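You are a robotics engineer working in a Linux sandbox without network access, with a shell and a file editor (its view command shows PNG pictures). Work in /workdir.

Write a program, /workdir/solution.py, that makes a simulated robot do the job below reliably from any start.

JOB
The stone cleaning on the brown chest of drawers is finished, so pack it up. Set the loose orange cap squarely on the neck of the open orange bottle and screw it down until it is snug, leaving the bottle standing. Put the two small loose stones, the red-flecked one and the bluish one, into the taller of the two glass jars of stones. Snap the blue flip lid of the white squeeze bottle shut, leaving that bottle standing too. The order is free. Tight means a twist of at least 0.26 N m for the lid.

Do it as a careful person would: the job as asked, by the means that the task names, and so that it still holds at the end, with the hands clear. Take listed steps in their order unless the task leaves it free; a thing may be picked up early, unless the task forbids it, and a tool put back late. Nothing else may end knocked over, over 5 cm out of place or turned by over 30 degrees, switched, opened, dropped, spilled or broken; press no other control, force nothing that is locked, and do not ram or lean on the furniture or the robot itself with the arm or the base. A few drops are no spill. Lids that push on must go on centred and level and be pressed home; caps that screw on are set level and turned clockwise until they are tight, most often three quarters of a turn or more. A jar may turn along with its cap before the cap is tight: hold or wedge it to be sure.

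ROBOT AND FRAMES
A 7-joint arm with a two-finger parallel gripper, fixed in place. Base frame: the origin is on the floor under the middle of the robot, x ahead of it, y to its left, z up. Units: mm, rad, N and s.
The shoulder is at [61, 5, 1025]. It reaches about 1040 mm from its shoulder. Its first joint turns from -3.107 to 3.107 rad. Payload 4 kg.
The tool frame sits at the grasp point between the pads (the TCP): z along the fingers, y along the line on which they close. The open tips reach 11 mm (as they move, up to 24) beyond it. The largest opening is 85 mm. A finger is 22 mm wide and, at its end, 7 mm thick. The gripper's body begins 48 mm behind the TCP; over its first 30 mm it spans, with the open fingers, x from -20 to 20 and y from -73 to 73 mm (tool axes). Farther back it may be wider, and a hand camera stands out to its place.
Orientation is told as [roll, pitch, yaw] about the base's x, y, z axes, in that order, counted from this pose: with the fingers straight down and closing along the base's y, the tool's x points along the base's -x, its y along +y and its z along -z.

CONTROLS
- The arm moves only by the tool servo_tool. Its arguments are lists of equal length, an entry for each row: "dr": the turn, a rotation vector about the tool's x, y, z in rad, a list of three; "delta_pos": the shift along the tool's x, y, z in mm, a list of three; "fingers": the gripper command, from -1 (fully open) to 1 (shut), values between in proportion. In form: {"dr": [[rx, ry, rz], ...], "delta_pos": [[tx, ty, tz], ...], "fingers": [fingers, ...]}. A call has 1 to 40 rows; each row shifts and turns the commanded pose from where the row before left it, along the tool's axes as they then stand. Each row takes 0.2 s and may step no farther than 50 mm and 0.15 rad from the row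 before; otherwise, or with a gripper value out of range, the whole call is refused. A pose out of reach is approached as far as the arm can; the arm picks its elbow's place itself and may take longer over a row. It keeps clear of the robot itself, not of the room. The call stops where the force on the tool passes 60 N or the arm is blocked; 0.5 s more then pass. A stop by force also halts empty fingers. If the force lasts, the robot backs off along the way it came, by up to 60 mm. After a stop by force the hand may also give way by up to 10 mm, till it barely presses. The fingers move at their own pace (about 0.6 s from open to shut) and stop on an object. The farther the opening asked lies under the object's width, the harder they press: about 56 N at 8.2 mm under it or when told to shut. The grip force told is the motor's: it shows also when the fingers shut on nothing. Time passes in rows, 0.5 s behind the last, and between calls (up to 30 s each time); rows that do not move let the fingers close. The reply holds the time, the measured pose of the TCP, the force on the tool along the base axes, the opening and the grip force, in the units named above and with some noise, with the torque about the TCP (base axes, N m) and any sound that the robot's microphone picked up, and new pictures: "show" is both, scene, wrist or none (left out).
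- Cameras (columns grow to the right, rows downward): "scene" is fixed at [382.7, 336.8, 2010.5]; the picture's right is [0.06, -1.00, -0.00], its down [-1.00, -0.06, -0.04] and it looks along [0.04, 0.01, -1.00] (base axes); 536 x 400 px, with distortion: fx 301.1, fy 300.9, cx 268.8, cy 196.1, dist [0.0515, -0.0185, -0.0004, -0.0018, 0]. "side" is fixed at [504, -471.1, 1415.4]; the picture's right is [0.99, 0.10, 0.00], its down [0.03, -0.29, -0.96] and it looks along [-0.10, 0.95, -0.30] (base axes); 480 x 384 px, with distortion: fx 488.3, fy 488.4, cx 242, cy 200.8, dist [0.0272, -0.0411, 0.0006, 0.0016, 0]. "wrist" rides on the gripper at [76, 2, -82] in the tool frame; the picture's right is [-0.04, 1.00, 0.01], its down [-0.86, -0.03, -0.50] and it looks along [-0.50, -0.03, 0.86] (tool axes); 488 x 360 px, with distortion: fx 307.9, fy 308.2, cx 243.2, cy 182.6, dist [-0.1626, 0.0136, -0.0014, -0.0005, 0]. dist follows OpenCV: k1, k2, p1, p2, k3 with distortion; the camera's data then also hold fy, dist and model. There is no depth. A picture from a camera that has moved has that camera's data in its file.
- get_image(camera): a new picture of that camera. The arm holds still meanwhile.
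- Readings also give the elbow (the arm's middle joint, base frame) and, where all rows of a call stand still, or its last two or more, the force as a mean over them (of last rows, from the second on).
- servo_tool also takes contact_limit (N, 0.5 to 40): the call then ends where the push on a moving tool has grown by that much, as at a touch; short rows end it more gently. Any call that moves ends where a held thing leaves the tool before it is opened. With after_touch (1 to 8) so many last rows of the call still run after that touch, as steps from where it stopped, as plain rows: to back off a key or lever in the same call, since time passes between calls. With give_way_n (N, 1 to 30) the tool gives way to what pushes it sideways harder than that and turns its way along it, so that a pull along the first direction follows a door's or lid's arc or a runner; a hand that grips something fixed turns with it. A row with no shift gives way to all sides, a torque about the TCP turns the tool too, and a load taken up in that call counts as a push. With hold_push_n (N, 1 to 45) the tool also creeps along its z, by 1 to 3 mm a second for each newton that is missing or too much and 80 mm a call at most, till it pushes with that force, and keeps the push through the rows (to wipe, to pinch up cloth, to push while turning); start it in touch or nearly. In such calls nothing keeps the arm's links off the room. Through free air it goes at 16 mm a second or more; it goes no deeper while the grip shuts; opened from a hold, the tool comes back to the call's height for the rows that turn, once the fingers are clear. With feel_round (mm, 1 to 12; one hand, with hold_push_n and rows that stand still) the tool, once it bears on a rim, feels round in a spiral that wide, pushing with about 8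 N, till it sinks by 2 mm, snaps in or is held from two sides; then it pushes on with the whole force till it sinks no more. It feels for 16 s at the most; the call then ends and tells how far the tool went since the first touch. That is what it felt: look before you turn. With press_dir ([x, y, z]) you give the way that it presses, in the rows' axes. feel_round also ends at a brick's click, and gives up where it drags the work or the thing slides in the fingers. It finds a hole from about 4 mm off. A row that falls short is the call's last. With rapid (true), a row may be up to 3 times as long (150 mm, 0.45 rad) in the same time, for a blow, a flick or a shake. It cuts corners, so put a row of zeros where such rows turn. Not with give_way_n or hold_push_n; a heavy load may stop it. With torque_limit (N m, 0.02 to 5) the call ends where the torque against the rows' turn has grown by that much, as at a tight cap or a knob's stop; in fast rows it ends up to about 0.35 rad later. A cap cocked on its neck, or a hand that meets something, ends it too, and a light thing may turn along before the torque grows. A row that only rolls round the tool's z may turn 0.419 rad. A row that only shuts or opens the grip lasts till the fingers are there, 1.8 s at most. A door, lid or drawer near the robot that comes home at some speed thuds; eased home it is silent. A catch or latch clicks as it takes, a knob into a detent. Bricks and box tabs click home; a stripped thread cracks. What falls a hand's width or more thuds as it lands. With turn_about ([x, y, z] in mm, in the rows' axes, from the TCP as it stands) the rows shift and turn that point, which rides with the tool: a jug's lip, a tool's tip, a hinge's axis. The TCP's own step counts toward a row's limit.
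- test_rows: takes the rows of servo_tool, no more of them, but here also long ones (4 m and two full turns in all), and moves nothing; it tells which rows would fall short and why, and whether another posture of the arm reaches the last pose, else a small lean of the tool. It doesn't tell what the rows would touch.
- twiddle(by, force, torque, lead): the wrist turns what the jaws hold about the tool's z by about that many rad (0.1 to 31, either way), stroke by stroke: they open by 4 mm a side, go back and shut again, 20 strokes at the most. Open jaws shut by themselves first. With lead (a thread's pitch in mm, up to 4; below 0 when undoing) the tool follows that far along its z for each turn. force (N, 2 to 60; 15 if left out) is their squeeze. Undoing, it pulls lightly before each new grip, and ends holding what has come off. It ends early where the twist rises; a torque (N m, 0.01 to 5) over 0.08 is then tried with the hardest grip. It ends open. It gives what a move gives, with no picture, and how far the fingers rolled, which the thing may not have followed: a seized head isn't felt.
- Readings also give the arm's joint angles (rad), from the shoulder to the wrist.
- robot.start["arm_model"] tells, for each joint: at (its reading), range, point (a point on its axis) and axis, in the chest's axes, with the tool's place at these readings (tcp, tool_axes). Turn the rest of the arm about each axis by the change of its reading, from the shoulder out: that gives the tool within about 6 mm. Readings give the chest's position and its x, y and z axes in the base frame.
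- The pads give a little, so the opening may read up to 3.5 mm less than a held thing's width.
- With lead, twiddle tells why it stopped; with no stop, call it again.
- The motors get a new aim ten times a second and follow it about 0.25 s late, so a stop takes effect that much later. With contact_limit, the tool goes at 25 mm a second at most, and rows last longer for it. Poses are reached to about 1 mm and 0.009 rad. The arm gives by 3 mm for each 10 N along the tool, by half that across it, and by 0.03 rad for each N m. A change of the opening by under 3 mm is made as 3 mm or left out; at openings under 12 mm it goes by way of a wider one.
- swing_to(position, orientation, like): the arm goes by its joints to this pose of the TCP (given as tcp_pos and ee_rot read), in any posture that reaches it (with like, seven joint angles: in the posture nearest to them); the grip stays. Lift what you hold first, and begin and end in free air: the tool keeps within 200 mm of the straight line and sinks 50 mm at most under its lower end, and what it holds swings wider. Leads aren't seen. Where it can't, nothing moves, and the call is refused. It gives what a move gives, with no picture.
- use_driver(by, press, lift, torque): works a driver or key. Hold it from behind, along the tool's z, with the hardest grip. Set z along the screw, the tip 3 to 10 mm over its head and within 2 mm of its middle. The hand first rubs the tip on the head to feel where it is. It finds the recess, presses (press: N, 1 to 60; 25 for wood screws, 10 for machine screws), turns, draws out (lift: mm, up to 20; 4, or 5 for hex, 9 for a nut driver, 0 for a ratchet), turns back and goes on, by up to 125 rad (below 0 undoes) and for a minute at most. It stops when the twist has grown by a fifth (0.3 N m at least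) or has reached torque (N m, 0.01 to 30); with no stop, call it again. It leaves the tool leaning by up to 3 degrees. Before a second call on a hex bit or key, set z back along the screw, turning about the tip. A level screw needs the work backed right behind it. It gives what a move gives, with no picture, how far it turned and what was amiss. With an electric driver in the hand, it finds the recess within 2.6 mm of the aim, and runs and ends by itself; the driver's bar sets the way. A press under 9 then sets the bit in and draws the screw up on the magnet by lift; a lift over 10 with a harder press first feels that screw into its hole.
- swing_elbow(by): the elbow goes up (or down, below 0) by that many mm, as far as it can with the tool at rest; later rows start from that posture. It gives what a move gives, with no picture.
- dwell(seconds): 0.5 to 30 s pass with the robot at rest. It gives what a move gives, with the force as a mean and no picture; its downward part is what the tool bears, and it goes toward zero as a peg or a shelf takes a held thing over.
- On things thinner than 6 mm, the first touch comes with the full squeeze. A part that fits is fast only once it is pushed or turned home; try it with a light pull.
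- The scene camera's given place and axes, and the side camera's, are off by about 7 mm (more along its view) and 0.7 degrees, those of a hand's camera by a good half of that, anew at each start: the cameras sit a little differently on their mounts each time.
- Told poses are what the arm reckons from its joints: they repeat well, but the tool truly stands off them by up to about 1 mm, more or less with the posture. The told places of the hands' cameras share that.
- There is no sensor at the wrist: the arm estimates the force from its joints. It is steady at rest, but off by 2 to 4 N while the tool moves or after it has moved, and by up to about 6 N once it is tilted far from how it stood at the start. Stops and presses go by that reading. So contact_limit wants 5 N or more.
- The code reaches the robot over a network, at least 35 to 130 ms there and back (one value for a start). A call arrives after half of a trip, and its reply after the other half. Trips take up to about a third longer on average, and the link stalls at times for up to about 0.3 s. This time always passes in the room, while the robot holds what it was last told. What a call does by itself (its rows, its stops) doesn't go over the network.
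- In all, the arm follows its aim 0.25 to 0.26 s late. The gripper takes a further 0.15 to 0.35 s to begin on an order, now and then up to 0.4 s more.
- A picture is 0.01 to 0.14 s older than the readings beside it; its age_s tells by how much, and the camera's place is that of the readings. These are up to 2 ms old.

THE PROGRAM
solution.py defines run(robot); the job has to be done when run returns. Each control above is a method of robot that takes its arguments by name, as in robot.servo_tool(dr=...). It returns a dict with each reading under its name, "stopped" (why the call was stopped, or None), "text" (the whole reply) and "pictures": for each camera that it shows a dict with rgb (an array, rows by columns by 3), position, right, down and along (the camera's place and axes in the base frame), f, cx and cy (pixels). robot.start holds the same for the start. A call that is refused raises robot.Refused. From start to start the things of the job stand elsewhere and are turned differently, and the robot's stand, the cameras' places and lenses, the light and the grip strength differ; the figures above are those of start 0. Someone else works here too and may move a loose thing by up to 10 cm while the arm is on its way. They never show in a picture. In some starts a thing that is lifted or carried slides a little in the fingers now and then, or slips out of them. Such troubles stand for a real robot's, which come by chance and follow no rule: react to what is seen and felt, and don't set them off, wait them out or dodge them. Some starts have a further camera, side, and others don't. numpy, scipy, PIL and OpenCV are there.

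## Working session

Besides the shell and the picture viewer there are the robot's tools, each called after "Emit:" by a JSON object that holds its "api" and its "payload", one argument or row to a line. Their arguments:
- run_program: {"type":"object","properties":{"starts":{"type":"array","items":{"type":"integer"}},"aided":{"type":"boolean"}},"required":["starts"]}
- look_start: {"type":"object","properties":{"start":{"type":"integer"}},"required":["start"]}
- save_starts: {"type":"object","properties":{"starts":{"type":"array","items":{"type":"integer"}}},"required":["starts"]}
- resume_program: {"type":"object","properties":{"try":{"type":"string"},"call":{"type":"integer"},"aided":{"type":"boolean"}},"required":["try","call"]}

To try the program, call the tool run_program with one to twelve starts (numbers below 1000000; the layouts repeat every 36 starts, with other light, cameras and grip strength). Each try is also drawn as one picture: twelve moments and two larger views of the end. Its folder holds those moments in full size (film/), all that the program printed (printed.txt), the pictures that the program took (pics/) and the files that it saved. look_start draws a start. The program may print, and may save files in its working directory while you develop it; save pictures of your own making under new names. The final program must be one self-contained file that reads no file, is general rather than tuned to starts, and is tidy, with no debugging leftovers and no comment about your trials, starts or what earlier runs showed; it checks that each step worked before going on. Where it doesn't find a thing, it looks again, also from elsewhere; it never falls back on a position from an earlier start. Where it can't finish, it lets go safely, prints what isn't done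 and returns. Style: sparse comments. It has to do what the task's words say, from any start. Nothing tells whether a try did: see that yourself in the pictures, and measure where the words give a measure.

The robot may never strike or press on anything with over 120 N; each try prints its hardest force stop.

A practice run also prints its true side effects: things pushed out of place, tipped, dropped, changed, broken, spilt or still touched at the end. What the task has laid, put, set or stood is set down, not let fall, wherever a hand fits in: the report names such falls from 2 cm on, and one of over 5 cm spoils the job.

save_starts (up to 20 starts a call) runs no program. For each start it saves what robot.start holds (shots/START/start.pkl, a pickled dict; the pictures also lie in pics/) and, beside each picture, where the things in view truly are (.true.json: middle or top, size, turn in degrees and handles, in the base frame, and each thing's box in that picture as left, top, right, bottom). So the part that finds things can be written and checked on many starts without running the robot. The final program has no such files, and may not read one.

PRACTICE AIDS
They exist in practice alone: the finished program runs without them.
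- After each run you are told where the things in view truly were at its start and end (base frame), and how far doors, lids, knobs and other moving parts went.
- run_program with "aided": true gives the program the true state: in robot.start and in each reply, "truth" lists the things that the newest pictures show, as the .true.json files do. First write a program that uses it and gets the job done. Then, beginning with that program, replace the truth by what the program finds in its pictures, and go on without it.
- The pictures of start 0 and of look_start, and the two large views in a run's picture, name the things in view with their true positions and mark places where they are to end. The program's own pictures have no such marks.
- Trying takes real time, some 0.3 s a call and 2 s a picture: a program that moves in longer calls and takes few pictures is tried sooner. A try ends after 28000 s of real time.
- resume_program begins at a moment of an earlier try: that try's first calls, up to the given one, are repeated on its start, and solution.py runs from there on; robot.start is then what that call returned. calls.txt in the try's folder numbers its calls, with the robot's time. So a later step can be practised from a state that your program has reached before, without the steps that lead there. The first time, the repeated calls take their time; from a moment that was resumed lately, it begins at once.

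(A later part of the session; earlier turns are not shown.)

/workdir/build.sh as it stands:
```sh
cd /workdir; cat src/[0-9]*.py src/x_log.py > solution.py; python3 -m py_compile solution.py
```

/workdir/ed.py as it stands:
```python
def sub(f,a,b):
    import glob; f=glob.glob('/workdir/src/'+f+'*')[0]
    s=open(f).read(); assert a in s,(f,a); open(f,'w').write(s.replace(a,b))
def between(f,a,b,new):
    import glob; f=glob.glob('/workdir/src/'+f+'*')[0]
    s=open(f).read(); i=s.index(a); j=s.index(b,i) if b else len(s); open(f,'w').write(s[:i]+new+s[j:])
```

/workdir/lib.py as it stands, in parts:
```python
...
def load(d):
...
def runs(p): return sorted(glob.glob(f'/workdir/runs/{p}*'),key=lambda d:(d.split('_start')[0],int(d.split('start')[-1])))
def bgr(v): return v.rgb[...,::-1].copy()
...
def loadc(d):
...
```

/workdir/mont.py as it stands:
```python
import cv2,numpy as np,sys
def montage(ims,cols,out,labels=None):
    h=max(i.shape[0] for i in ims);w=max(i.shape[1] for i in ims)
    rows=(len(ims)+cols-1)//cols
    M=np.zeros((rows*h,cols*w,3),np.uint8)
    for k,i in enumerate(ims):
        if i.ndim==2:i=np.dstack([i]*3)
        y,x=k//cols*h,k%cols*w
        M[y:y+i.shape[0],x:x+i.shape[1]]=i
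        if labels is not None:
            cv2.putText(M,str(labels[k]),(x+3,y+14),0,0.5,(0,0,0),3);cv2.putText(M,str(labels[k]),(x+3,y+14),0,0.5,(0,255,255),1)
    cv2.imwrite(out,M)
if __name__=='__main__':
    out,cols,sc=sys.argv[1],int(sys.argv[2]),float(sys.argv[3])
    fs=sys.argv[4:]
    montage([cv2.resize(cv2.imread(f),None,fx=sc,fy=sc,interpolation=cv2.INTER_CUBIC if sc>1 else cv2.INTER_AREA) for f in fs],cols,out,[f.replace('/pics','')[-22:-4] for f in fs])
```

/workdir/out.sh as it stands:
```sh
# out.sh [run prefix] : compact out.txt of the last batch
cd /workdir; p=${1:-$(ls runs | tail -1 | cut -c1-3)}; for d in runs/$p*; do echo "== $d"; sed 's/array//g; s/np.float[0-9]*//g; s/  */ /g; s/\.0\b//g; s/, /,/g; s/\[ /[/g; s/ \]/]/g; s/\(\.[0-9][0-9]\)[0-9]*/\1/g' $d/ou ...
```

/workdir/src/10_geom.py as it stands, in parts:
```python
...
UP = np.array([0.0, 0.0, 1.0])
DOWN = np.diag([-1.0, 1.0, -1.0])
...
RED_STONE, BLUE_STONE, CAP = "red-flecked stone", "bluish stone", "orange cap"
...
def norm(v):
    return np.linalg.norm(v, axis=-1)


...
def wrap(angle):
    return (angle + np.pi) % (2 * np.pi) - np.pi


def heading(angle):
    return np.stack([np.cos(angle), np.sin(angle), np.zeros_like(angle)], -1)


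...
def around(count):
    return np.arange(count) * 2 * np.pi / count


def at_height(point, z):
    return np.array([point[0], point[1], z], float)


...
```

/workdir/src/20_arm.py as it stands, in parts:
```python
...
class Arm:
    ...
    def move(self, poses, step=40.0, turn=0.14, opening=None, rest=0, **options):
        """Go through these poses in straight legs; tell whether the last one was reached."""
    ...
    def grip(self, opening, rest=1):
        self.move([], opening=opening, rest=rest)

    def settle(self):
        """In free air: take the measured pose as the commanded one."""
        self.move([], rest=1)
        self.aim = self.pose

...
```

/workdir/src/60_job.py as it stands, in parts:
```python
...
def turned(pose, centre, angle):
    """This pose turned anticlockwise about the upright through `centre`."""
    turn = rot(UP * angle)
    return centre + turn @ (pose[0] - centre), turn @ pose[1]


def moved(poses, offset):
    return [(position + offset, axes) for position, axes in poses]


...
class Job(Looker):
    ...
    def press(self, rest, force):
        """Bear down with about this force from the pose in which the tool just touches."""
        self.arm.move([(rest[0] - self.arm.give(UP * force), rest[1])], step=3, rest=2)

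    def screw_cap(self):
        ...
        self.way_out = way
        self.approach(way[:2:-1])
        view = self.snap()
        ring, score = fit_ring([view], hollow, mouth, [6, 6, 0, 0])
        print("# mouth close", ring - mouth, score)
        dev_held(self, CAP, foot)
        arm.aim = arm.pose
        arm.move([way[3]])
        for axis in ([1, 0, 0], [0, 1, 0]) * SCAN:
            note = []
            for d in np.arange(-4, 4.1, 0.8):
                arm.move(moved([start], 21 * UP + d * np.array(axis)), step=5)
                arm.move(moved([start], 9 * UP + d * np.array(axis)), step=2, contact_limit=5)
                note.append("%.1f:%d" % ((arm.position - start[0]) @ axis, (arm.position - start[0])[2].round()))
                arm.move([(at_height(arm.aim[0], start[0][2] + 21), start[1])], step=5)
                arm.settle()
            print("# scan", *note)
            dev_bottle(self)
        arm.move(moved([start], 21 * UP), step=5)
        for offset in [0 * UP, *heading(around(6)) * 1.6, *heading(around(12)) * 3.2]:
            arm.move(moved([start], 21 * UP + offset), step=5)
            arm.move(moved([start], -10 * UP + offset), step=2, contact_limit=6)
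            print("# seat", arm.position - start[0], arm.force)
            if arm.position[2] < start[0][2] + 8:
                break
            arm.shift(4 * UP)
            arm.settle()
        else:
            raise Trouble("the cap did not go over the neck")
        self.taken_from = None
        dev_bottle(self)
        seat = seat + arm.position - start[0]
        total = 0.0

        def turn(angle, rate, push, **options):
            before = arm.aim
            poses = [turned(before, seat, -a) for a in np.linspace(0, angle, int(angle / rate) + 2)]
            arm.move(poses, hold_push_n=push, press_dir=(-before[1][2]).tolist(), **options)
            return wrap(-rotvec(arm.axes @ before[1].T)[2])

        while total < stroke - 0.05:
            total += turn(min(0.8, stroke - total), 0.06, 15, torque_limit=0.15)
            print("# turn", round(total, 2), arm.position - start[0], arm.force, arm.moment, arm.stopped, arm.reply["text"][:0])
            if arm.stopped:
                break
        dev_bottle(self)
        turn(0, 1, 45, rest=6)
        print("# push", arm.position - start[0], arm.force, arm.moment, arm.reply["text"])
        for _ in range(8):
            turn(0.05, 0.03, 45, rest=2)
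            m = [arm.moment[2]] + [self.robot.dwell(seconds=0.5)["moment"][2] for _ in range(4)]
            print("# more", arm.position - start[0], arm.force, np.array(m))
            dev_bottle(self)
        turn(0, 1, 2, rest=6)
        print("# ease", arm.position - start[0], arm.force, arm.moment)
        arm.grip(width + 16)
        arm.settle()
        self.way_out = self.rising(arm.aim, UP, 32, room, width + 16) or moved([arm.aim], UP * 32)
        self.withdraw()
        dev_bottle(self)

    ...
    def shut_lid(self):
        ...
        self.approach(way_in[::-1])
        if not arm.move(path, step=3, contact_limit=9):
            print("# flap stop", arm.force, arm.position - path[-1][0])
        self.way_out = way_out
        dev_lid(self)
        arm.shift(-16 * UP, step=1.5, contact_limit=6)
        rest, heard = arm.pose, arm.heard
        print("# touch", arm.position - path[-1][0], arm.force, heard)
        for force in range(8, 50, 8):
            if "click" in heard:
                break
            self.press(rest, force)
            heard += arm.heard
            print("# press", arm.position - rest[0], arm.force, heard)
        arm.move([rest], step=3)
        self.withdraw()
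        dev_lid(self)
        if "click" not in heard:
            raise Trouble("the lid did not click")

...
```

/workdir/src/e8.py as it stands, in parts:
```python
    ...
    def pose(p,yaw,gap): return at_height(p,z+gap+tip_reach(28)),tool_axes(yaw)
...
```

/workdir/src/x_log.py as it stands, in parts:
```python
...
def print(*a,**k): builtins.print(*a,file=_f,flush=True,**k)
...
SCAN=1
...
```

```bash
cd /workdir && sh out.sh | grep -v '^# \[\|strokes\|# press'
```

```text
== runs/016_start10
@ z 0 [476. 193.] {red: 1,blu: 0,ora: 0,fli: 23,tal: 2}
# mouth 0.79
@ err orange b [0.74 0.14]
# cap [731.38 291.45 773. 18.2] 0.77 37.22 22.27
# plan orange cap,-0.2,np.int640,np.int640,14.49,[0.36,1.15,0. ,0.78,-0.13,1.04,-2.49]
# cap close [730.73 291.64 770.27 18.42] 0.86
@ err orange c [0.73 -0.36]
# width 36.5
@ held [-2.25 0.7 -12.36] 0 36.5
# mouth close [-0.31 -0.15 0. -0.] 0.60
@ held [-1.99 0.48 -12.21] 0 36.5
# scan -3.6:15 -3.1:15 -2.4:15 -1:9 -1.6:15 0.4:9 0.5:15 2:15 2.6:15 3.5:15 4.7:15
@ bottle [538,326,866] -20 0 cap [543,327,1000] -130 0
# scan -3.5:15 -3:15 -2.1:15 -2:15 -0.9:15 -0:9 0.3:9 2:15 2.2:15 2.7:15 4.5:15
@ bottle [538,326,866] -20 0 cap [538,330,1000] -130 0
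# seat [0.36 0.38 -1.34] [1. 0.9 1.6]
@ bottle [538,326,866] -20 0 cap [538,326,978] -130 0
# turn 0.8 [0.46 1.48 -1.94] [-0.9 -1.1 13.6] [-0.3 0.52 -0.04] None 
# turn 1.6 [0.96 2.18 -2.34] [0. -1.3 14.1] [-0.27 0.24 0.] None 
# turn 2.41 [2.26 2.18 -3.14] [-1.6 -1.6 14.9] [-0.18 -0.13 -0.11] None 
# turn 3.13 [2.86 1.38 -3.74] [1.4 1.1 -0.2] [-0.18 0.02 0.15] stopped in row 15: the torque grew by the amount asked; the commanded pose is now the measured one 
@ bottle [539,327,866] -20 0 cap [539,327,976] 51 0
# push [2.66 1.28 -3.94] [-2.33 -0.7 31.69] [-0.42 0.35 0.17] time: 260.2
tcp_pos: [539.9,326.8,993.4]
ee_rot: [-0.00,-0.17,-2.71]
ft_force: [-4.2,-2.1,44.7]
mean force: [-2.33,-0.7,31.69]
moment: [-0.42,0.35,0.17]
grip_width: 36.5
gripper_force: 50.2
joint angles: [0.70,0.87,0.40,0.71,-0.31,1.77,-0.02]
elbow: [311.1,205.8,1293]
joints allow a turn about the tools z of: [3.31,-3.31]
chest position: [-1,-0.6,1024.9]
chest axes: [[1,0,0.00],[0,1,0.00],[-0.00,-0.00,1]]
# more [2.76 1.18 -3.94] [-4.74 -1.49 44.52] [0.2 0.2 0.13 0.12 0.15]
@ bottle [539,327,866] -20 0 cap [539,327,976] 48 0
# more [3.16 1.68 -4.14] [-5.17 -3.48 45.12] [0.03 0.01 0. 0. -0.02]
@ bottle [539,327,866] -20 0 cap [539,327,976] 46 0
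# more [2.96 1.28 -4.34] [-5.49 -4.6 44.95] [-0.08 -0.06 -0.11 -0.09 -0.08]
@ bottle [539,327,866] -20 0 cap [539,327,976] 43 0
# more [2.76 1.08 -4.54] [-5.02 -2.91 45.3] [0.03 0.04 -0.02 -0.01 0.]
@ bottle [539,327,866] -20 0 cap [539,327,976] 40 0
# more [2.66 1.08 -4.74] [-5.12 -3.73 44.36] [0. -0.03 -0.08 -0.07 -0.04]
@ bottle [539,327,866] -20 0 cap [539,327,976] 38 0
# more [2.66 0.98 -4.84] [-5.51 -3.46 43.4] [-0.05 -0.06 -0.07 -0.11 -0.1]
@ bottle [539,327,866] -20 0 cap [539,327,976] 35 0
# more [2.86 1.08 -5.34] [-4.84 -3.08 45.16] [-0.07 -0.11 -0.09 -0.08 -0.11]
@ bottle [539,327,866] -20 0 cap [539,327,976] 32 0
# more [2.86 0.98 -5.54] [-4.38 -3.93 44.17] [-0.09 -0.12 -0.14 -0.14 -0.16]
@ bottle [539,327,866] -20 0 cap [539,327,976] 29 0
# ease [3.26 1.68 -5.64] [-0.34 -1.51 10.06] [0.05 -0.07 -0.13]
@ bottle [539,327,866] -20 0 cap [539,327,976] 29 0
# plan red-flecked stone,0,0,np.int640,23.29,[0.64,0.69,0. ,1.88,0. ,0.57,0.85]
# stone 0.92
@ err red-flec [0.81 0.46]
# width 25.9
@ held [-1.57 0.16 -11.05] 11 25.9
# drop 0,30
@ held [-2.61 -0.1 -10.95] 11 25.9
# heard 
@ JAR k0.98 [8. -40. -88.] to [[8.,-40.,-88.]] stack [-2,4,0,1,-3,0,1,3,0,-3,-4,0,1,-1,0,1,1,0]
# plan bluish stone,-0.08,0,np.int640,18,[0.69,0.7 ,0. ,1.84,-0.09,0.53,-2.45]
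# stone 0.99
@ err bluish s [0.55 -0.94]
# width 25.9
@ held [-1.62 0.45 -9.36] 1 25.9
# drop 0,30
@ held [-2.08 -0.86 -9.91] 5 25.9
# heard 
@ JAR k0.98 [-36. -10. -148.] to [[9.,-40.,-90.],[-36.,-10.,-148.]] stack [-2,5,0,1,-1,0,1,4,0,-2,-3,0,1,-1,0,2,0,0]
# lid [789.47 365.95 947.41 18.43 -0.07 1.91] 0.96
# flap 0.6 19.13 14
@ lid 5.4 [788,366,848] -93 0
# touch [0.37 0.39 -0.96] [-0.1 0.6 1.8] 
@ lid 5.4 [788,366,848] -93 0
TROUBLE flip lid the lid did not click
== runs/016_start5
@ z 0.5 [482. 195.] {red: 1,blu: 2,ora: 1,fli: 31,tal: 1}
# mouth 0.83
@ err orange b [0.81 0.8]
# cap [340.21 142.63 784.5 18.32] 0.67 37.99 22.83
# plan orange cap,-0.2,np.int640,np.int640,32.17,[0.67,0.53,0. ,2.24,0.43,0.47,0.86]
# cap close [340.19 142.44 782.33 18.61] 0.81
@ err orange c [0.19 0.44]
# width 37.5
@ held [-2.44 -0.52 -11.31] 0 37.5
# mouth close [0.18 0.16 0. -0.] 0.69
@ held [-2.72 0.05 -10.75] 0 37.5
# scan -3.7:17 -2.5:17 -2.5:17 -1.3:9 -0.7:17 0.1:9 0.2:17 1.6:17 3:17 3.4:17 3.5:17
@ bottle [393,326,879] -41 0 cap [397,327,1014] -89 1
# scan -3.3:17 -2.7:17 -2.5:17 -1.3:17 -0:17 0.2:17 0.3:17 1.8:17 2.9:17 3.5:17 4.5:17
@ bottle [393,326,879] -41 0 cap [394,331,1014] -90 0
# seat [-0.23 0.3 16.75] [-1.2 -1.1 1.]
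# seat [1.87 -0.1 16.75] [-0.5 -1.1 0.2]
# seat [0.97 1.7 16.95] [-0.4 -1.1 0.7]
# seat [-0.93 1.3 16.85] [-1.4 -1.5 0.6]
# seat [-1.13 0.3 0.05] [-1.8 -1.6 1.8]
@ bottle [393,328,879] -41 0 cap [393,328,993] -90 0
# turn 0.79 [-1.53 2. -0.55] [-3.1 -1.6 13.2] [0. -0.24 0.12] None 
# turn 1.59 [-0.53 3.3 -1.05] [-2.5 0. 16.] [-0.15 -0.3 0.12] None 
# turn 2.39 [1.17 3.1 -1.55] [-2. -0.5 14.5] [0.19 -0.2 0.] None 
# turn 2.96 [1.97 2.8 -1.95] [-0.3 -0.9 -0.2] [0.15 -0.07 0.14] stopped in row 12: the torque grew by the amount asked; the commanded pose is now the measured one 
@ bottle [393,328,879] -41 0 cap [393,328,991] 100 0
# push [2.57 3.3 -2.05] [-4.45 -3.85 34.55] [-0.16 0.18 0.13] time: 278
tcp_pos: [395,329.3,1009.6]
ee_rot: [-0.00,-0.19,-2.44]
ft_force: [-5.7,-4.6,46]
mean force: [-4.45,-3.85,34.55]
moment: [-0.16,0.18,0.13]
grip_width: 37.5
gripper_force: 40
joint angles: [0.96,0.56,0.36,1.24,-0.18,1.56,0.08]
elbow: [195,185,1378.1]
joints allow a turn about the tools z of: [3.84,-4.01]
chest position: [-0.8,-0.5,1024.7]
chest axes: [[1,0,0.00],[0,1,0.00],[-0.00,-0.00,1]]
# more [2.77 3. -2.05] [-6.19 -2.71 44.36] [0.19 0.15 0.16 0.16 0.15]
@ bottle [393,328,879] -41 0 cap [393,328,991] 97 0
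# more [2.67 3. -2.15] [-5.37 -2.36 44.68] [0.18 0.2 0.19 0.18 0.19]
@ bottle [393,328,879] -41 0 cap [393,328,991] 94 0
# more [2.77 3.1 -2.35] [-5.51 -2.45 45.09] [0.16 0.15 0.18 0.19 0.14]
@ bottle [393,328,879] -41 0 cap [394,329,991] 91 0
# more [3.07 3.2 -2.25] [-6.47 -2.68 44.74] [0.04 0.06 0.04 0.07 0.05]
@ bottle [393,328,879] -41 0 cap [394,329,991] 89 0
# more [3.37 3. -2.35] [-6.4 -3.15 44.95] [0.09 0.07 0.06 0.07 0.07]
@ bottle [393,328,879] -41 0 cap [394,329,991] 86 0
# more [3.37 2.8 -2.55] [-6.01 -3.31 44.43] [0.13 0.13 0.08 0.04 0.09]
@ bottle [393,328,879] -41 0 cap [394,328,991] 83 0
# more [3.67 2.8 -2.85] [-6.9 -3.4 44.46] [0.04 0.03 0.01 -0.03 -0.03]
@ bottle [393,328,879] -41 0 cap [394,329,991] 80 0
# more [3.77 2.9 -3.35] [-7.35 -3.37 44.49] [0.08 0.06 0.03 -0.06 0.04]
@ bottle [393,328,879] -41 0 cap [394,329,991] 78 0
# ease [3.47 2.4 -3.45] [-1.7 -1.43 8.3] [0.64 -0.23 0.04]
@ bottle [393,328,879] -41 0 cap [393,328,991] 78 0
# plan red-flecked stone,0,0,np.int640,24.83,[1. ,0.87,0. ,1.39,0. ,0.88,0.83]
# stone 0.96
@ err red-flec [0.65 1.14]
# width 32.4
@ held [-1.16 -0.7 -10.54] 0 32.4
# drop 0,21.32
@ held [-1.59 -1.33 -10.73] 0 32.4
# heard thud
@ JAR k1.00 [-27. -28. -151.] to [[-27.,-28.,-151.]] stack [3,1,0,3,-4,0,2,3,0,-2,-5,0,1,-1,0,2,0,0]
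# plan bluish stone,0.08,0,np.int640,18,[0.8 ,1.2 ,0. ,0.63,-0.06,1.37,2.35]
# stone 1
@ err bluish s [0.9 1.83]
# width 29.2
@ held [2.71 -2.4 -8.67] 0 29.2
# drop 0,30
@ held [2.19 -2.11 -8.82] 5 28.9
# heard 
@ JAR k1.00 [37. -12. -151.] to [[-27.,-28.,-151.],[37.,-12.,-151.]] stack [0,2,0,-1,-4,0,1,3,0,-2,-5,0,1,-1,0,1,1,0]
# lid [440.08 -11.81 944.67 17.31 -1.68 2.4] 0.85
# flap 0 18.82 14
@ lid 8.9 [440,-12,852] 174 0
# touch [-0.1 0.2 -1.34] [0.1 -2.8 1.] 
@ lid -0 [440,-12,852] 174 0
```

```bash
cd /workdir && cat > t20.py <<'E'
from lib import *
for d in sum([runs(a) for a in sys.argv[1:]],[]):
    L=pickle.load(open(d+'/log.pkl','rb')); s=d[-10:]+' '; n=0
    for e in L:
        k,o=e[-2:]
        if 'hold_push_n' in k or 'torque_limit' in k:
            A=Rotation.from_euler('xyz',o['ee_rot']).as_matrix()@DOWN
            s+='%d:%d:%.2f%s '%(np.degrees(o['ee_rot'][2]),o['ft_force'][2],-np.array(o['moment'])@A[:,2],'*' if o['stopped'] else '')
    print(s)
E
python3 t20.py 004 005 006 007 016 2>&1 | cut -c1-1500
```

```text
004_start5 
005_start5 
006_start0 
006_start4 
007_start0 
007_start4 
016_start5 -15:13:0.10 -61:16:0.08 -107:14:-0.03 -140:0:0.15* -140:46:0.13 -143:44:0.12 -145:44:0.14 -148:45:0.14 -151:44:0.04 -154:45:0.08 -156:44:0.13 -159:44:0.03 -162:45:0.10 -162:1:0.15 
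16_start10 -23:13:0.06 -68:14:0.06 -114:14:-0.14 -155:0:0.12* -155:44:0.12 -158:44:0.13 -161:45:-0.01 -163:44:-0.11 -167:45:-0.04 -169:44:-0.05 -172:43:-0.11 -175:44:-0.16 -178:43:-0.18 -178:2:-0.12 
```

```bash
cd /workdir
python3 - <<'E'
from ed import *
between('60',"        for axis in ([1, 0, 0], [0, 1, 0]) * SCAN:","        arm.move(moved([start], 21 * UP), step=5)","")
sub('60',"*heading(around(6)) * 1.6, *heading(around(12)) * 3.2]","*heading(around(6)) * 1.1, *heading(around(12)) * 2.1, *heading(around(18)) * 3.1]")
sub('60',"""            print("# seat", arm.position - start[0], arm.force)
            if arm.position[2] < start[0][2] + 8:
""","""            if arm.position[2] < start[0][2] + 8:
                print("# seat", offset[:2], arm.position - start[0])
""")
between('60',"        while total < stroke - 0.05:","        arm.grip(width + 16)",'''        begun = 0.0
        for angle, rate, push in [(0.8, 0.1, 12)] * 5 + [(0.1, 0.03, 45)] * 30:
            if total + angle - begun > stroke:
                turn(0, 1, 1, rest=6)
                arm.grip(width + 14)
                arm.settle()
                arm.move([turned(arm.aim, seat, a) for a in np.linspace(0, total - begun, 30)])
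                arm.grip(0, rest=2)
                begun = total
            total += turn(angle, rate, push, rest=2)
            if push > 20 and dev_turn(self, total):
                break
        print()
        turn(0, 1, 1, rest=6)
''')
sub('x_log','SCAN=1\n','''B0=[]
def dev_turn(j,total):
    B0.append(TRUTH['cleaner bottle']['yaw']); a=j.arm
    j.robot.get_image(camera='wrist'); b=TRUTH['cleaner bottle']; d=np.degrees(wrap(np.radians(B0[0]-b['yaw']))); m=-a.moment@a.axes[:,2]
    print('%d:%d%s'%(np.degrees(total),m*100,'/%d'%d if abs(d)>.5 else ''),end=' ')
    return abs(d)>14 or m>.8
''')
sub('60','''        for force in range(8, 50, 8):
            if "click" in heard:
                break
            self.press(rest, force)
''','''        for force in (18, 27, 36, 45):
            if "click" in heard:
                break
            arm.move([], rest=5, hold_push_n=force, press_dir=(-arm.axes[2]).tolist())
''')
E
sh build.sh
```

```text
(no output)
```

Emit:
{"api": "run_program", "payload": {
  "starts": [0,1,2,7,8,14,16,19],
  "aided": true
}}

```text
start 0: the program ran to its end; ended at 275 s after 113 calls; force stops 0; side effects: none; picture: runs/017_start0/film.png
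truly, at the start (base frame, mm): cleaner bottle middle [368.0, 316.0, 975.0], turned 84.0 degrees; jasper stone middle [155.0, 325.0, 856.0], turned -39.0 degrees; tall jar middle [324.0, 510.0, 968.0], turned -94.0 degrees; sodalite stone middle [259.0, 379.0, 855.0], turned 137.0 degrees; cream cleanser flip lid middle [767.0, 477.0, 1056.0], turned to 142.6 degrees (shut 0.0, open 150.0)
truly, at the end (base frame, mm): cleaner bottle middle [368.0, 316.0, 975.0], turned 84.0 degrees; jasper stone middle [283.0, 491.0, 863.0], turned 117.0 degrees; tall jar middle [324.0, 511.0, 968.0], turned -94.0 degrees; sodalite stone middle [306.0, 496.0, 1039.0], turned 98.0 degrees; cream cleanser flip lid middle [721.0, 469.0, 1052.0], turned to -0.0 degrees (shut 0.0, open 150.0); cream cleanser middle [725.0, 472.0, 946.0], turned -86.0 degrees; field stone middle [618.0, 533.0, 952.0], turned -157.0 degrees; field stone middle [619.0, 531.0, 922.0], turned -24.0 degrees; short jar middle [618.0, 530.0, 934.0], turned -45.0 degrees; field stone middle [619.0, 528.0, 893.0], turned 155.0 degrees; field stone middle [617.0, 529.0, 863.0], turned -19.0 degrees; baseball glove middle [915.0, 548.0, 928.0], turned -86.0 degrees; lid middle [557.0, 360.0, 857.0], turned -92.0 degrees; model car middle [716.0, 644.0, 860.0], turned -86.0 degrees; mounted sketch middle [438.0, 651.0, 1011.0], turned 8.0 degrees; field stone middle [322.0, 512.0, 1011.0], turned 27.0 degrees
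truly, parts that move: cream cleanser flip lid turns from 0 (shut) to 150 (open) degrees: 142.6 at the start, -0 to 142.6 on the way, -0 at the end; piano key c eight slides from 0 (shut) to 11 (open) mm: -0 at the start, -0 to -0 on the way, -0 at the end; piano key b seven slides from 0 (shut) to 11 (open) mm: -0 at the start, -0 to -0 on the way, -0 at the end; piano key a sharp seven slides from 0 (shut) to 11 (open) mm: -0 at the start, -0 to -0 on the way, -0 at the end; piano key a seven slides from 0 (shut) to 11 (open) mm: -0 at the start, -0 to -0 on the way, -0 at the end; piano key g sharp seven slides from 0 (shut) to 11 (open) mm: -0 at the start, -0 to -0 on the way, -0 at the end; corner chest top drawer slides from 0 (shut) to 317 (open) mm: 0 at the start, 0 to 0 on the way, 0 at the end

start 1: the program ran to its end; ended at 357 s after 174 calls; force stops 0; side effects: none; picture: runs/017_start1/film.png
truly, at the start (base frame, mm): cleaner bottle middle [545.0, 262.0, 871.0], turned -147.0 degrees; jasper stone middle [394.0, 250.0, 764.0], turned -73.0 degrees; tall jar middle [504.0, 398.0, 864.0], turned -75.0 degrees; sodalite stone middle [333.0, 268.0, 763.0], turned -21.0 degrees; cream cleanser flip lid middle [880.0, 340.0, 953.0], turned to 125.2 degrees (shut 0.0, open 150.0); field stone middle [502.0, 398.0, 902.0], turned 47.0 degrees; field stone middle [507.0, 396.0, 876.0], turned 82.0 degrees; field stone middle [503.0, 400.0, 850.0], turned -5.0 degrees; wooden urn middle [253.0, 340.0, 841.0], turned -93.0 degrees; sock rabbit middle [284.0, 455.0, 870.0], turned -38.0 degrees; field stone middle [506.0, 393.0, 823.0], turned -67.0 degrees; field stone middle [505.0, 397.0, 797.0], turned -79.0 degrees
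truly, at the end (base frame, mm): cleaner bottle middle [545.0, 269.0, 871.0], turned -167.0 degrees; jasper stone middle [537.0, 369.0, 822.0], turned -136.0 degrees; tall jar middle [504.0, 398.0, 864.0], turned -75.0 degrees; sodalite stone middle [506.0, 389.0, 925.0], turned 70.0 degrees; cream cleanser flip lid middle [854.0, 337.0, 946.0], turned to 6.0 degrees (shut 0.0, open 150.0); cream cleanser middle [851.0, 340.0, 847.0], turned -93.0 degrees; field stone middle [769.0, 446.0, 850.0], turned 153.0 degrees; field stone middle [768.0, 445.0, 823.0], turned -73.0 degrees; short jar middle [767.0, 445.0, 834.0], turned -95.0 degrees; field stone middle [766.0, 443.0, 797.0], turned 105.0 degrees; lid middle [545.0, 269.0, 980.0], turned -74.0 degrees; field stone middle [765.0, 445.0, 770.0], turned -69.0 degrees; baseball glove middle [1021.0, 385.0, 824.0], turned -93.0 degrees; model car middle [858.0, 492.0, 765.0], turned -93.0 degrees; field stone middle [501.0, 399.0, 902.0], turned 48.0 degrees; field stone middle [507.0, 396.0, 876.0], turned 82.0 degrees
truly, parts that move: cream cleanser flip lid turns from 0 (shut) to 150 (open) degrees: 125.2 at the start, 4.5 to 125.2 on the way, 6 at the end; piano key a sharp seven slides from 0 (shut) to 9 (open) mm: -0 at the start, -0 to -0 on the way, -0 at the end; piano key c eight slides from 0 (shut) to 9 (open) mm: -0 at the start, -0 to -0 on the way, -0 at the end; piano key b seven slides from 0 (shut) to 9 (open) mm: -0 at the start, -0 to -0 on the way, -0 at the end; piano key g sharp seven slides from 0 (shut) to 9 (open) mm: -0 at the start, -0 to -0 on the way, -0 at the end; corner chest top drawer slides from 0 (shut) to 283 (open) mm: 0 at the start, 0 to 0 on the way, 0 at the end

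start 2: the program ran to its end; ended at 386 s after 174 calls; force stops 0; side effects: none; picture: runs/017_start2/film.png
truly, at the start (base frame, mm): cleaner bottle middle [533.0, 107.0, 987.0], turned -146.0 degrees; jasper stone middle [708.0, 152.0, 865.0], turned 38.0 degrees; tall jar middle [703.0, 55.0, 980.0], turned 143.0 degrees; sodalite stone middle [607.0, 188.0, 865.0], turned -70.0 degrees; cream cleanser flip lid middle [380.0, -248.0, 1088.0], turned to 119.1 degrees (shut 0.0, open 150.0); lid middle [433.0, -6.0, 867.0], turned 137.0 degrees; cream cleanser middle [402.0, -222.0, 962.0], turned 139.0 degrees; field stone middle [530.0, -173.0, 963.0], turned 57.0 degrees; field stone middle [529.0, -172.0, 933.0], turned -170.0 degrees; short jar middle [529.0, -171.0, 945.0], turned 169.0 degrees; field stone middle [527.0, -169.0, 903.0], turned 9.0 degrees; field stone middle [529.0, -169.0, 873.0], turned -165.0 degrees; field stone middle [706.0, 56.0, 1023.0], turned -95.0 degrees; field stone middle [699.0, 54.0, 993.0], turned -60.0 degrees; field stone middle [706.0, 53.0, 963.0], turned -147.0 degrees; field stone middle [698.0, 58.0, 933.0], turned 152.0 degrees
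truly, at the end (base frame, mm): cleaner bottle middle [534.0, 106.0, 987.0], turned -166.0 degrees; jasper stone middle [661.0, 72.0, 872.0], turned -112.0 degrees; tall jar middle [703.0, 55.0, 980.0], turned 143.0 degrees; sodalite stone middle [699.0, 72.0, 1049.0], turned -101.0 degrees; cream cleanser flip lid middle [403.0, -221.0, 1075.0], turned to -0.0 degrees (shut 0.0, open 150.0); cream cleanser middle [402.0, -222.0, 962.0], turned 139.0 degrees; field stone middle [530.0, -173.0, 963.0], turned 57.0 degrees; field stone middle [529.0, -172.0, 933.0], turned -170.0 degrees; short jar middle [529.0, -171.0, 945.0], turned 169.0 degrees; field stone middle [527.0, -169.0, 903.0], turned 9.0 degrees; baseball glove middle [323.0, -408.0, 936.0], turned 139.0 degrees; field stone middle [529.0, -169.0, 873.0], turned -165.0 degrees; lid middle [534.0, 106.0, 1110.0], turned 40.0 degrees; model car middle [532.0, -334.0, 867.0], turned 139.0 degrees; mounted sketch middle [739.0, -159.0, 1012.0], turned -137.0 degrees; field stone middle [707.0, 56.0, 1023.0], turned -95.0 degrees
truly, parts that move: cream cleanser flip lid turns from 0 (shut) to 150 (open) degrees: 119.1 at the start, -0 to 119.1 on the way, -0 at the end; corner chest top drawer slides from 0 (shut) to 321 (open) mm: 0 at the start, 0 to 0 on the way, 0 at the end

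start 7: the program ran to its end; ended at 383 s after 177 calls; force stops 0; side effects: none; picture: runs/017_start7/film.png
truly, at the start (base frame, mm): cleaner bottle middle [271.0, 367.0, 862.0], turned 128.0 degrees; jasper stone middle [320.0, 486.0, 756.0], turned 149.0 degrees; tall jar middle [438.0, 413.0, 856.0], turned -169.0 degrees; sodalite stone middle [271.0, 541.0, 756.0], turned 114.0 degrees; cream cleanser flip lid middle [415.0, 40.0, 950.0], turned to 134.6 degrees (shut 0.0, open 150.0); field stone middle [420.0, 202.0, 841.0], turned 52.0 degrees; cream cleanser middle [411.0, 74.0, 842.0], turned -174.0 degrees; field stone middle [419.0, 203.0, 815.0], turned -175.0 degrees; short jar middle [419.0, 205.0, 825.0], turned 163.0 degrees; field stone middle [418.0, 206.0, 789.0], turned 3.0 degrees; field stone middle [438.0, 415.0, 893.0], turned -47.0 degrees; lid middle [322.0, 123.0, 757.0], turned -173.0 degrees; field stone middle [436.0, 410.0, 867.0], turned -12.0 degrees; field stone middle [420.0, 206.0, 763.0], turned -171.0 degrees; mounted sketch middle [571.0, 310.0, 888.0], turned -82.0 degrees; field stone middle [440.0, 413.0, 841.0], turned -99.0 degrees
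truly, at the end (base frame, mm): cleaner bottle middle [275.0, 372.0, 862.0], turned 112.0 degrees; jasper stone middle [406.0, 388.0, 820.0], turned 111.0 degrees; tall jar middle [438.0, 413.0, 856.0], turned -169.0 degrees; sodalite stone middle [450.0, 428.0, 916.0], turned 11.0 degrees; cream cleanser flip lid middle [411.0, 74.0, 942.0], turned to -0.0 degrees (shut 0.0, open 150.0); cream cleanser middle [411.0, 74.0, 842.0], turned -174.0 degrees; field stone middle [420.0, 202.0, 841.0], turned 52.0 degrees; field stone middle [419.0, 203.0, 815.0], turned -175.0 degrees; short jar middle [419.0, 205.0, 825.0], turned 163.0 degrees; field stone middle [418.0, 206.0, 789.0], turned 3.0 degrees; baseball glove middle [483.0, -87.0, 820.0], turned -174.0 degrees; field stone middle [420.0, 206.0, 763.0], turned -171.0 degrees; model car middle [559.0, 92.0, 761.0], turned -174.0 degrees; lid middle [275.0, 372.0, 969.0], turned -25.0 degrees; mounted sketch middle [571.0, 310.0, 888.0], turned -82.0 degrees; field stone middle [444.0, 420.0, 893.0], turned -47.0 degrees
truly, parts that move: cream cleanser flip lid turns from 0 (shut) to 150 (open) degrees: 134.6 at the start, -0 to 134.6 on the way, -0 at the end; corner chest top drawer slides from 0 (shut) to 279 (open) mm: 0 at the start, 0 to 0 on the way, 0 at the end

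start 8: the program ran to its end; ended at 360 s after 183 calls; force stops 0; side effects: none; picture: runs/017_start8/film.png
truly, at the start (base frame, mm): cleaner bottle middle [550.0, 304.0, 875.0], turned 158.0 degrees; jasper stone middle [352.0, 359.0, 766.0], turned -14.0 degrees; tall jar middle [482.0, 440.0, 868.0], turned -92.0 degrees; sodalite stone middle [467.0, 262.0, 766.0], turned 84.0 degrees; cream cleanser flip lid middle [874.0, 363.0, 976.0], turned to 104.6 degrees (shut 0.0, open 150.0)
truly, at the end (base frame, mm): cleaner bottle middle [554.0, 303.0, 875.0], turned 141.0 degrees; jasper stone middle [520.0, 442.0, 767.0], turned 120.0 degrees; tall jar middle [482.0, 440.0, 868.0], turned -92.0 degrees; sodalite stone middle [484.0, 439.0, 930.0], turned -159.0 degrees; cream cleanser flip lid middle [846.0, 365.0, 961.0], turned to -0.0 degrees (shut 0.0, open 150.0); cream cleanser middle [846.0, 365.0, 856.0], turned -94.0 degrees; lid middle [554.0, 303.0, 985.0], turned 140.0 degrees; field stone middle [670.0, 453.0, 854.0], turned 153.0 degrees; field stone middle [669.0, 451.0, 827.0], turned -74.0 degrees; short jar middle [668.0, 451.0, 837.0], turned -95.0 degrees; field stone middle [667.0, 450.0, 800.0], turned 105.0 degrees; baseball glove middle [1021.0, 409.0, 828.0], turned -94.0 degrees; mounted sketch middle [632.0, 561.0, 893.0], turned -7.0 degrees; field stone middle [666.0, 452.0, 773.0], turned -69.0 degrees; model car middle [856.0, 517.0, 768.0], turned -94.0 degrees; field stone middle [480.0, 441.0, 907.0], turned 30.0 degrees
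truly, parts that move: cream cleanser flip lid turns from 0 (shut) to 150 (open) degrees: 104.6 at the start, -0 to 104.6 on the way, -0 at the end; corner chest top drawer slides from 0 (shut) to 287 (open) mm: 0 at the start, 0 to 0 on the way, 0 at the end; piano key c eight slides from 0 (shut) to 10 (open) mm: -0 at the start, -0 to -0 on the way, -0 at the end; piano key a sharp seven slides from 0 (shut) to 10 (open) mm: -0 at the start, -0 to -0 on the way, -0 at the end

start 14: the program ran to its end; ended at 362 s after 187 calls; force stops 0; side effects: none; picture: runs/017_start14/film.png
truly, at the start (base frame, mm): cleaner bottle middle [562.0, 262.0, 858.0], turned -111.0 degrees; jasper stone middle [375.0, 260.0, 752.0], turned 127.0 degrees; tall jar middle [479.0, 423.0, 852.0], turned -88.0 degrees; sodalite stone middle [413.0, 306.0, 752.0], turned 121.0 degrees; cream cleanser flip lid middle [863.0, 330.0, 957.0], turned to 133.0 degrees (shut 0.0, open 150.0); wooden urn middle [279.0, 392.0, 833.0], turned -77.0 degrees; field stone middle [477.0, 424.0, 890.0], turned 34.0 degrees; field stone middle [481.0, 421.0, 863.0], turned 69.0 degrees; sock rabbit middle [290.0, 515.0, 853.0], turned 20.0 degrees; field stone middle [478.0, 426.0, 837.0], turned -18.0 degrees; field stone middle [479.0, 418.0, 811.0], turned -80.0 degrees
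truly, at the end (base frame, mm): cleaner bottle middle [562.0, 263.0, 858.0], turned -131.0 degrees; jasper stone middle [470.0, 433.0, 913.0], turned 115.0 degrees; tall jar middle [479.0, 423.0, 852.0], turned -88.0 degrees; sodalite stone middle [518.0, 415.0, 756.0], turned 93.0 degrees; cream cleanser flip lid middle [830.0, 340.0, 949.0], turned to -0.0 degrees (shut 0.0, open 150.0); cream cleanser middle [829.0, 337.0, 844.0], turned -95.0 degrees; field stone middle [677.0, 351.0, 837.0], turned 105.0 degrees; lid middle [562.0, 263.0, 966.0], turned -83.0 degrees; field stone middle [675.0, 350.0, 811.0], turned -122.0 degrees; short jar middle [675.0, 351.0, 821.0], turned -144.0 degrees; field stone middle [673.0, 351.0, 785.0], turned 56.0 degrees; field stone middle [674.0, 353.0, 759.0], turned -117.0 degrees; baseball glove middle [1000.0, 370.0, 812.0], turned -96.0 degrees; model car middle [845.0, 482.0, 757.0], turned -96.0 degrees; mounted sketch middle [584.0, 540.0, 886.0], turned -13.0 degrees; field stone middle [477.0, 425.0, 889.0], turned 34.0 degrees
truly, parts that move: cream cleanser flip lid turns from 0 (shut) to 150 (open) degrees: 133 at the start, -0 to 133 on the way, -0 at the end; piano key c eight slides from 0 (shut) to 9 (open) mm: -0 at the start, -0 to -0 on the way, -0 at the end; piano key a sharp seven slides from 0 (shut) to 9 (open) mm: -0 at the start, -0 to -0 on the way, -0 at the end; piano key b seven slides from 0 (shut) to 9 (open) mm: -0 at the start, -0 to -0 on the way, -0 at the end; piano key g sharp seven slides from 0 (shut) to 9 (open) mm: -0 at the start, -0 to -0 on the way, -0 at the end; corner chest top drawer slides from 0 (shut) to 280 (open) mm: 0 at the start, 0 to 0 on the way, 0 at the end

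start 16: the program ran to its end; ended at 358 s after 168 calls; force stops 0; side effects: none; picture: runs/017_start16/film.png
truly, at the start (base frame, mm): cleaner bottle middle [599.0, -73.0, 955.0], turned 54.0 degrees; jasper stone middle [431.0, 11.0, 838.0], turned -86.0 degrees; tall jar middle [584.0, 134.0, 948.0], turned -115.0 degrees; sodalite stone middle [543.0, -27.0, 837.0], turned 76.0 degrees; cream cleanser flip lid middle [863.0, -207.0, 1066.0], turned to 122.9 degrees (shut 0.0, open 150.0)
truly, at the end (base frame, mm): cleaner bottle middle [600.0, -73.0, 955.0], turned 37.0 degrees; jasper stone middle [549.0, 160.0, 842.0], turned -130.0 degrees; tall jar middle [584.0, 134.0, 948.0], turned -115.0 degrees; sodalite stone middle [584.0, 178.0, 845.0], turned -1.0 degrees; cream cleanser flip lid middle [836.0, -181.0, 1054.0], turned to -0.0 degrees (shut 0.0, open 150.0); cream cleanser middle [836.0, -182.0, 938.0], turned -133.0 degrees; lid middle [600.0, -73.0, 1074.0], turned -111.0 degrees; field stone middle [808.0, -47.0, 932.0], turned 101.0 degrees; field stone middle [806.0, -47.0, 903.0], turned -126.0 degrees; short jar middle [805.0, -46.0, 915.0], turned -147.0 degrees; field stone middle [803.0, -46.0, 874.0], turned 53.0 degrees; field stone middle [805.0, -45.0, 845.0], turned -121.0 degrees; baseball glove middle [1012.0, -266.0, 906.0], turned -133.0 degrees; model car middle [950.0, -61.0, 839.0], turned -133.0 degrees; mounted sketch middle [790.0, 146.0, 970.0], turned -49.0 degrees; field stone middle [582.0, 135.0, 990.0], turned 4.0 degrees
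truly, parts that move: cream cleanser flip lid turns from 0 (shut) to 150 (open) degrees: 122.9 at the start, -0 to 122.9 on the way, -0 at the end; corner chest top drawer slides from 0 (shut) to 310 (open) mm: 0 at the start, 0 to 0 on the way, 0 at the end

start 19: the program ran to its end; ended at 359 s after 172 calls; force stops 0; side effects: none; picture: runs/017_start19/film.png
truly, at the start (base frame, mm): cleaner bottle middle [289.0, 414.0, 970.0], turned -171.0 degrees; jasper stone middle [360.0, 594.0, 852.0], turned 148.0 degrees; tall jar middle [438.0, 454.0, 964.0], turned -162.0 degrees; sodalite stone middle [303.0, 532.0, 852.0], turned -33.0 degrees; cream cleanser flip lid middle [402.0, 38.0, 1056.0], turned to 146.0 degrees (shut 0.0, open 150.0); cream cleanser middle [402.0, 77.0, 944.0], turned -180.0 degrees; field stone middle [445.0, 248.0, 947.0], turned 68.0 degrees; baseball glove middle [463.0, -110.0, 923.0], turned -180.0 degrees; field stone middle [444.0, 249.0, 918.0], turned -159.0 degrees; short jar middle [444.0, 251.0, 930.0], turned 180.0 degrees; field stone middle [442.0, 251.0, 889.0], turned 20.0 degrees; lid middle [300.0, 179.0, 854.0], turned 178.0 degrees
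truly, at the end (base frame, mm): cleaner bottle middle [290.0, 413.0, 970.0], turned 169.0 degrees; jasper stone middle [481.0, 465.0, 857.0], turned -92.0 degrees; tall jar middle [438.0, 454.0, 964.0], turned -162.0 degrees; sodalite stone middle [469.0, 427.0, 857.0], turned 177.0 degrees; cream cleanser flip lid middle [402.0, 77.0, 1052.0], turned to -0.0 degrees (shut 0.0, open 150.0); cream cleanser middle [402.0, 77.0, 944.0], turned -180.0 degrees; field stone middle [445.0, 248.0, 947.0], turned 68.0 degrees; field stone middle [444.0, 249.0, 918.0], turned -159.0 degrees; short jar middle [444.0, 251.0, 930.0], turned 180.0 degrees; baseball glove middle [463.0, -110.0, 923.0], turned -180.0 degrees; field stone middle [442.0, 251.0, 889.0], turned 20.0 degrees; field stone middle [444.0, 252.0, 860.0], turned -154.0 degrees; lid middle [290.0, 413.0, 1091.0], turned 38.0 degrees; model car middle [569.0, 78.0, 854.0], turned -180.0 degrees; mounted sketch middle [584.0, 357.0, 998.0], turned -102.0 degrees; field stone middle [435.0, 457.0, 1006.0], turned -44.0 degrees
truly, parts that move: cream cleanser flip lid turns from 0 (shut) to 150 (open) degrees: 146 at the start, -0 to 146 on the way, -0 at the end; corner chest top drawer slides from 0 (shut) to 313 (open) mm: 0 at the start, 0 to 0 on the way, 0 at the end
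```

```bash
cd /workdir && sh out.sh | grep -v '^# \[\|strokes\|# mouth 0\|# cap\|# width\|# stone\|@ held\|@ z\|@ err\|# heard\|@ bottle\|# lid\|# touch\|# plan [rb]\|# drop' | sed 's/np.int64//g'
```

```text
== runs/017_start0
# the arm was stopped on its way: stopped in row 15: the arm was blocked arm near the robots body; the commanded pose is now the measured one
TROUBLE orange cap the arm was stopped on its way: stopped in row 15: the arm was blocked arm near the robots body; the commanded pose is now the measured one
@ JAR k1.10 [-46. 2. -164.] to [[-46.,2.,-164.]] stack [0,1,0,2,-5,0,1,2,0,-2,-6,0,1,-3,0]
@ JAR k1.10 [-23. -5. 12.] to [[-46.,2.,-164.],[-23.,-5.,12.]] stack [-1,2,0,1,-5,0,1,2,0,-2,-6,0,2,-1,0]
# flap 0.89 18.26 14
@ lid 11.9 [729,475,945] -86 0
# press [-0.2 -0.2 -1.5] [0.84 2.2 12.29] 
# press [-1.1 -0.3 -3.4] [-0.59 1.14 22.2] click
@ lid -0 [733,476,946] -85 2
== runs/017_start1
# plan orange cap,-0.2,0,0,34,[0.27,1.28,0. ,0.47,-0.18,1.29,-2.06]
# mouth close [-0.55 0.08 0. 0.] 0.62
# seat [0. 0.] [-0.11 0.24 0.09]
233:-14 239:-20 243:8/0 248:16/4 252:10/6 257:18/9 262:10/11 266:16/13 271:0/18 
@ JAR k0.99 [1. -44. -93.] to [[1.,-44.,-93.]] stack [-1,3,0,1,-4,0,1,2,0,-2,-5,0,0,-1,0,1,0,0]
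@ JAR k0.99 [-5. -8. 9.] to [[1.,-44.,-94.],[-5.,-8.,9.]] stack [-1,3,0,1,-4,0,1,2,0,-2,-5,0,0,-1,0,1,0,0]
# flap 0.89 14.77 14
@ lid 10.6 [849,341,846] -93 0
# press [0.9 0. -1.5] [-3.41 0.04 10.69] 
# press [2.1 -0.1 -2.2] [-4.01 -0.21 22.11] 
# press [5. 0. -0.5] [-5.14 -1.46 31.2] 
# press [8.3 0.5 -2.] [-3.47 -0.46 17.22] 
@ lid 6 [840,335,848] -93 7
TROUBLE flip lid the lid did not click
== runs/017_start14
# plan orange cap,-0.2,0,0,14,[0.3 ,1.18,0. ,0.75,-0.19,1.12,-2.06]
# mouth close [0.32 0.11 0. -0.] 0.67
# seat [-1.1 0.] [-0.86 -0.05 0.6]
235:-34 240:-27 246:-21 252:-17 257:-26 263:-18 269:-15 273:36/2 278:16/9 282:12/15 
@ JAR k0.98 [-2. 2. 10.] to [[-2.,2.,10.]] stack [-1,2,0,1,-3,0,1,3,0,-3,-4,0,1,-1,0,1,0,0]
@ JAR k0.98 [28. -28. -147.] to [[-2.,13.,10.],[28.,-28.,-147.]] stack [-1,3,0,1,-3,0,1,3,0,-2,-3,0,1,-1,0,1,0,0]
# flap 0.75 13.90 14
@ lid 12.3 [827,334,843] -96 0
# press [0.8 0.2 -1.4] [0. 1.99 12.91] 
# press [2.5 0.5 -3.4] [-1.47 1.82 20.97] click
@ lid -0 [818,330,844] -96 6
== runs/017_start16
# plan orange cap,-0.1,0,0,21.32,[-0.24,0.97,0. ,0.92,-0.07,1.18,-2.36]
# mouth close [0.48 -0.11 0. 0.] 0.50
# seat [0. 0.] [0.34 -0.37 1.03]
235:12 241:5 247:22 253:2 259:6 264:2 270:13 275:48/4 281:41/9 286:46/15 
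@ JAR k1.08 [-20. 4. 10.] to [[-20.,4.,10.]] stack [-2,2,0,1,-4,0,1,3,0,-3,-5,0,1,1,0]
@ JAR k1.08 [5. 44. -160.] to [[-32.,30.,-163.],[5.,44.,-160.]] stack [-2,1,0,1,-4,0,1,3,0,-3,-5,0]
# flap 0.75 17.49 14
@ lid 11.2 [836,-182,938] -133 0
# press [-0.3 -0.2 -1.8] [-4.59 -0.24 9.89] 
# press [0. -0.4 -2.4] [-5.2 0.6 21.86] 
# press [0.9 -1.1 -2.8] [-5.9 1.12 30.97] click
@ lid -0 [836,-182,938] -133 0
== runs/017_start19
# plan orange cap,0,0,0,30,[0.66,0.26,0. ,2.23,0. ,0.64,0.65]
# mouth close [-0.26 -0.53 -0. -0.] 0.59
# seat [0. 0.] [-0.46 0.25 1.08]
232:-19 237:-9 242:-8 247:5 252:-10 257:-6 262:-5 266:38/2 271:36/9 275:43/13 280:60/19 
@ JAR k1.09 [-13. 19. 11.] to [[-13.,19.,11.]] stack [-1,2,0,1,-4,0,1,2,0,-3,-6,0,1,-2,0,1,0,0]
@ JAR k1.09 [41. -1. -163.] to [[26.,36.,-163.],[41.,-1.,-163.]] stack [-4,0,0,0,-4,0,0,1,0,-3,-5,0,0,-1,0,1,-1,0]
# flap 0 20.87 14
@ lid 5.2 [402,77,944] -180 0
# press [-0.3 0.8 -2.7] [-0.8 0.1 14.12] click
@ lid -0 [402,77,944] -180 0
== runs/017_start2
# plan orange cap,0,0,0,24.83,[-0.01,0.37,0. ,1.99,-0. ,0.78,-0.08]
# mouth close [-0.47 -0.01 -0. -0.] 0.56
# seat [0. 0.] [-0.86 -0.55 -0.37]
233:6 239:4 244:25 249:12 254:27 259:36 264:33 268:56/0 273:42/6 277:76/11 282:70/17 
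@ JAR k1.12 [-13. -43. -166.] to [[-13.,-43.,-166.]] stack [-1,4,0,1,-3,0,2,3,0,-3,-4,0,1,-1,0,2,1,0]
@ JAR k1.12 [-17. -5. 11.] to [[-13.,-43.,-166.],[-17.,-5.,11.]] stack [-1,4,0,1,-3,0,1,3,0,-3,-4,0,0,-1,0,1,1,0]
# flap 0 34.22 14
@ lid 4.8 [402,-222,962] 139 0
# press [0.5 0.7 -2.5] [-1.87 0.6 13.98] click
@ lid -0 [402,-222,962] 139 0
== runs/017_start7
# plan orange cap,-0.5,0,0,18,[1. ,0.64,0. ,2.42,1.21,0.52,0.17]
# mouth close [0.67 0.31 -0. 0.] 0.86
# seat [0. 0.] [-0.02 0.06 0.29]
232:-50 237:-37 242:-44 247:-37 253:-29 258:-39 263:-40 268:-3/4 272:0/9 278:-14/15 
@ JAR k0.97 [-1. -1. 10.] to [[-1.,-1.,10.]] stack [-1,1,0,1,-4,0,1,1,0,-2,-5,0,0,-1,0,1,0,0]
@ JAR k0.97 [-3. 19. 10.] to [[-4.,-40.,-86.],[-3.,19.,10.]] stack [-1,9,0,1,2,0,1,4,0,-3,-4,0,0,-1,0,1,0,0]
# flap 0 22.32 14
@ lid 9.7 [411,74,842] -174 0
@ lid -0 [411,74,842] -174 0
== runs/017_start8
# plan orange cap,0,0,0,28.46,[0.42,1.13,0. ,0.79,0. ,1.22,0.11]
# mouth close [-0.14 0.14 0. 0.] 0.53
# seat [-1.1 0.] [-0.68 0.27 -2.67]
234:3 239:0 244:-8 250:10 255:-8 260:5 265:15 270:37/4 275:16/9 279:24/15 
@ JAR k1.00 [-1. -5. 10.] to [[-1.,-5.,10.]] stack [-1,2,0,1,-4,0,1,2,0,-3,-5,0,0,-1,0,1,0,0]
@ JAR k1.00 [1. -2. 9.] to [[34.,-17.,-154.],[1.,-2.,9.]] stack [-1,2,0,0,-4,0,0,2,0,-3,-5,0,0,-1,0,1,0,0]
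# flap 0.75 17.81 14
@ lid 11.2 [846,365,856] -94 0
@ lid -0 [846,365,856] -94 0
```

```bash
cd /workdir
cat > t21.py <<'E'
from lib import *
ims=[]
for d in runs('017')[1:7]:
    arm,V,S,T=loadc(d); b=T['cleaner bottle']; m=at_height(b['centre'],b['foot_top_z'][1])
    W=[v for v in V if v.tag==CAP and norm(v.pose[0]-m)<70 and v.width<46]
    ims+=[bgr(W[0]),bgr(W[3])]
montage([cv2.resize(i,None,fx=.75,fy=.75,interpolation=3) for i in ims],4,'v/a.png')
E
python3 t21.py
```

```text
(no output)
```

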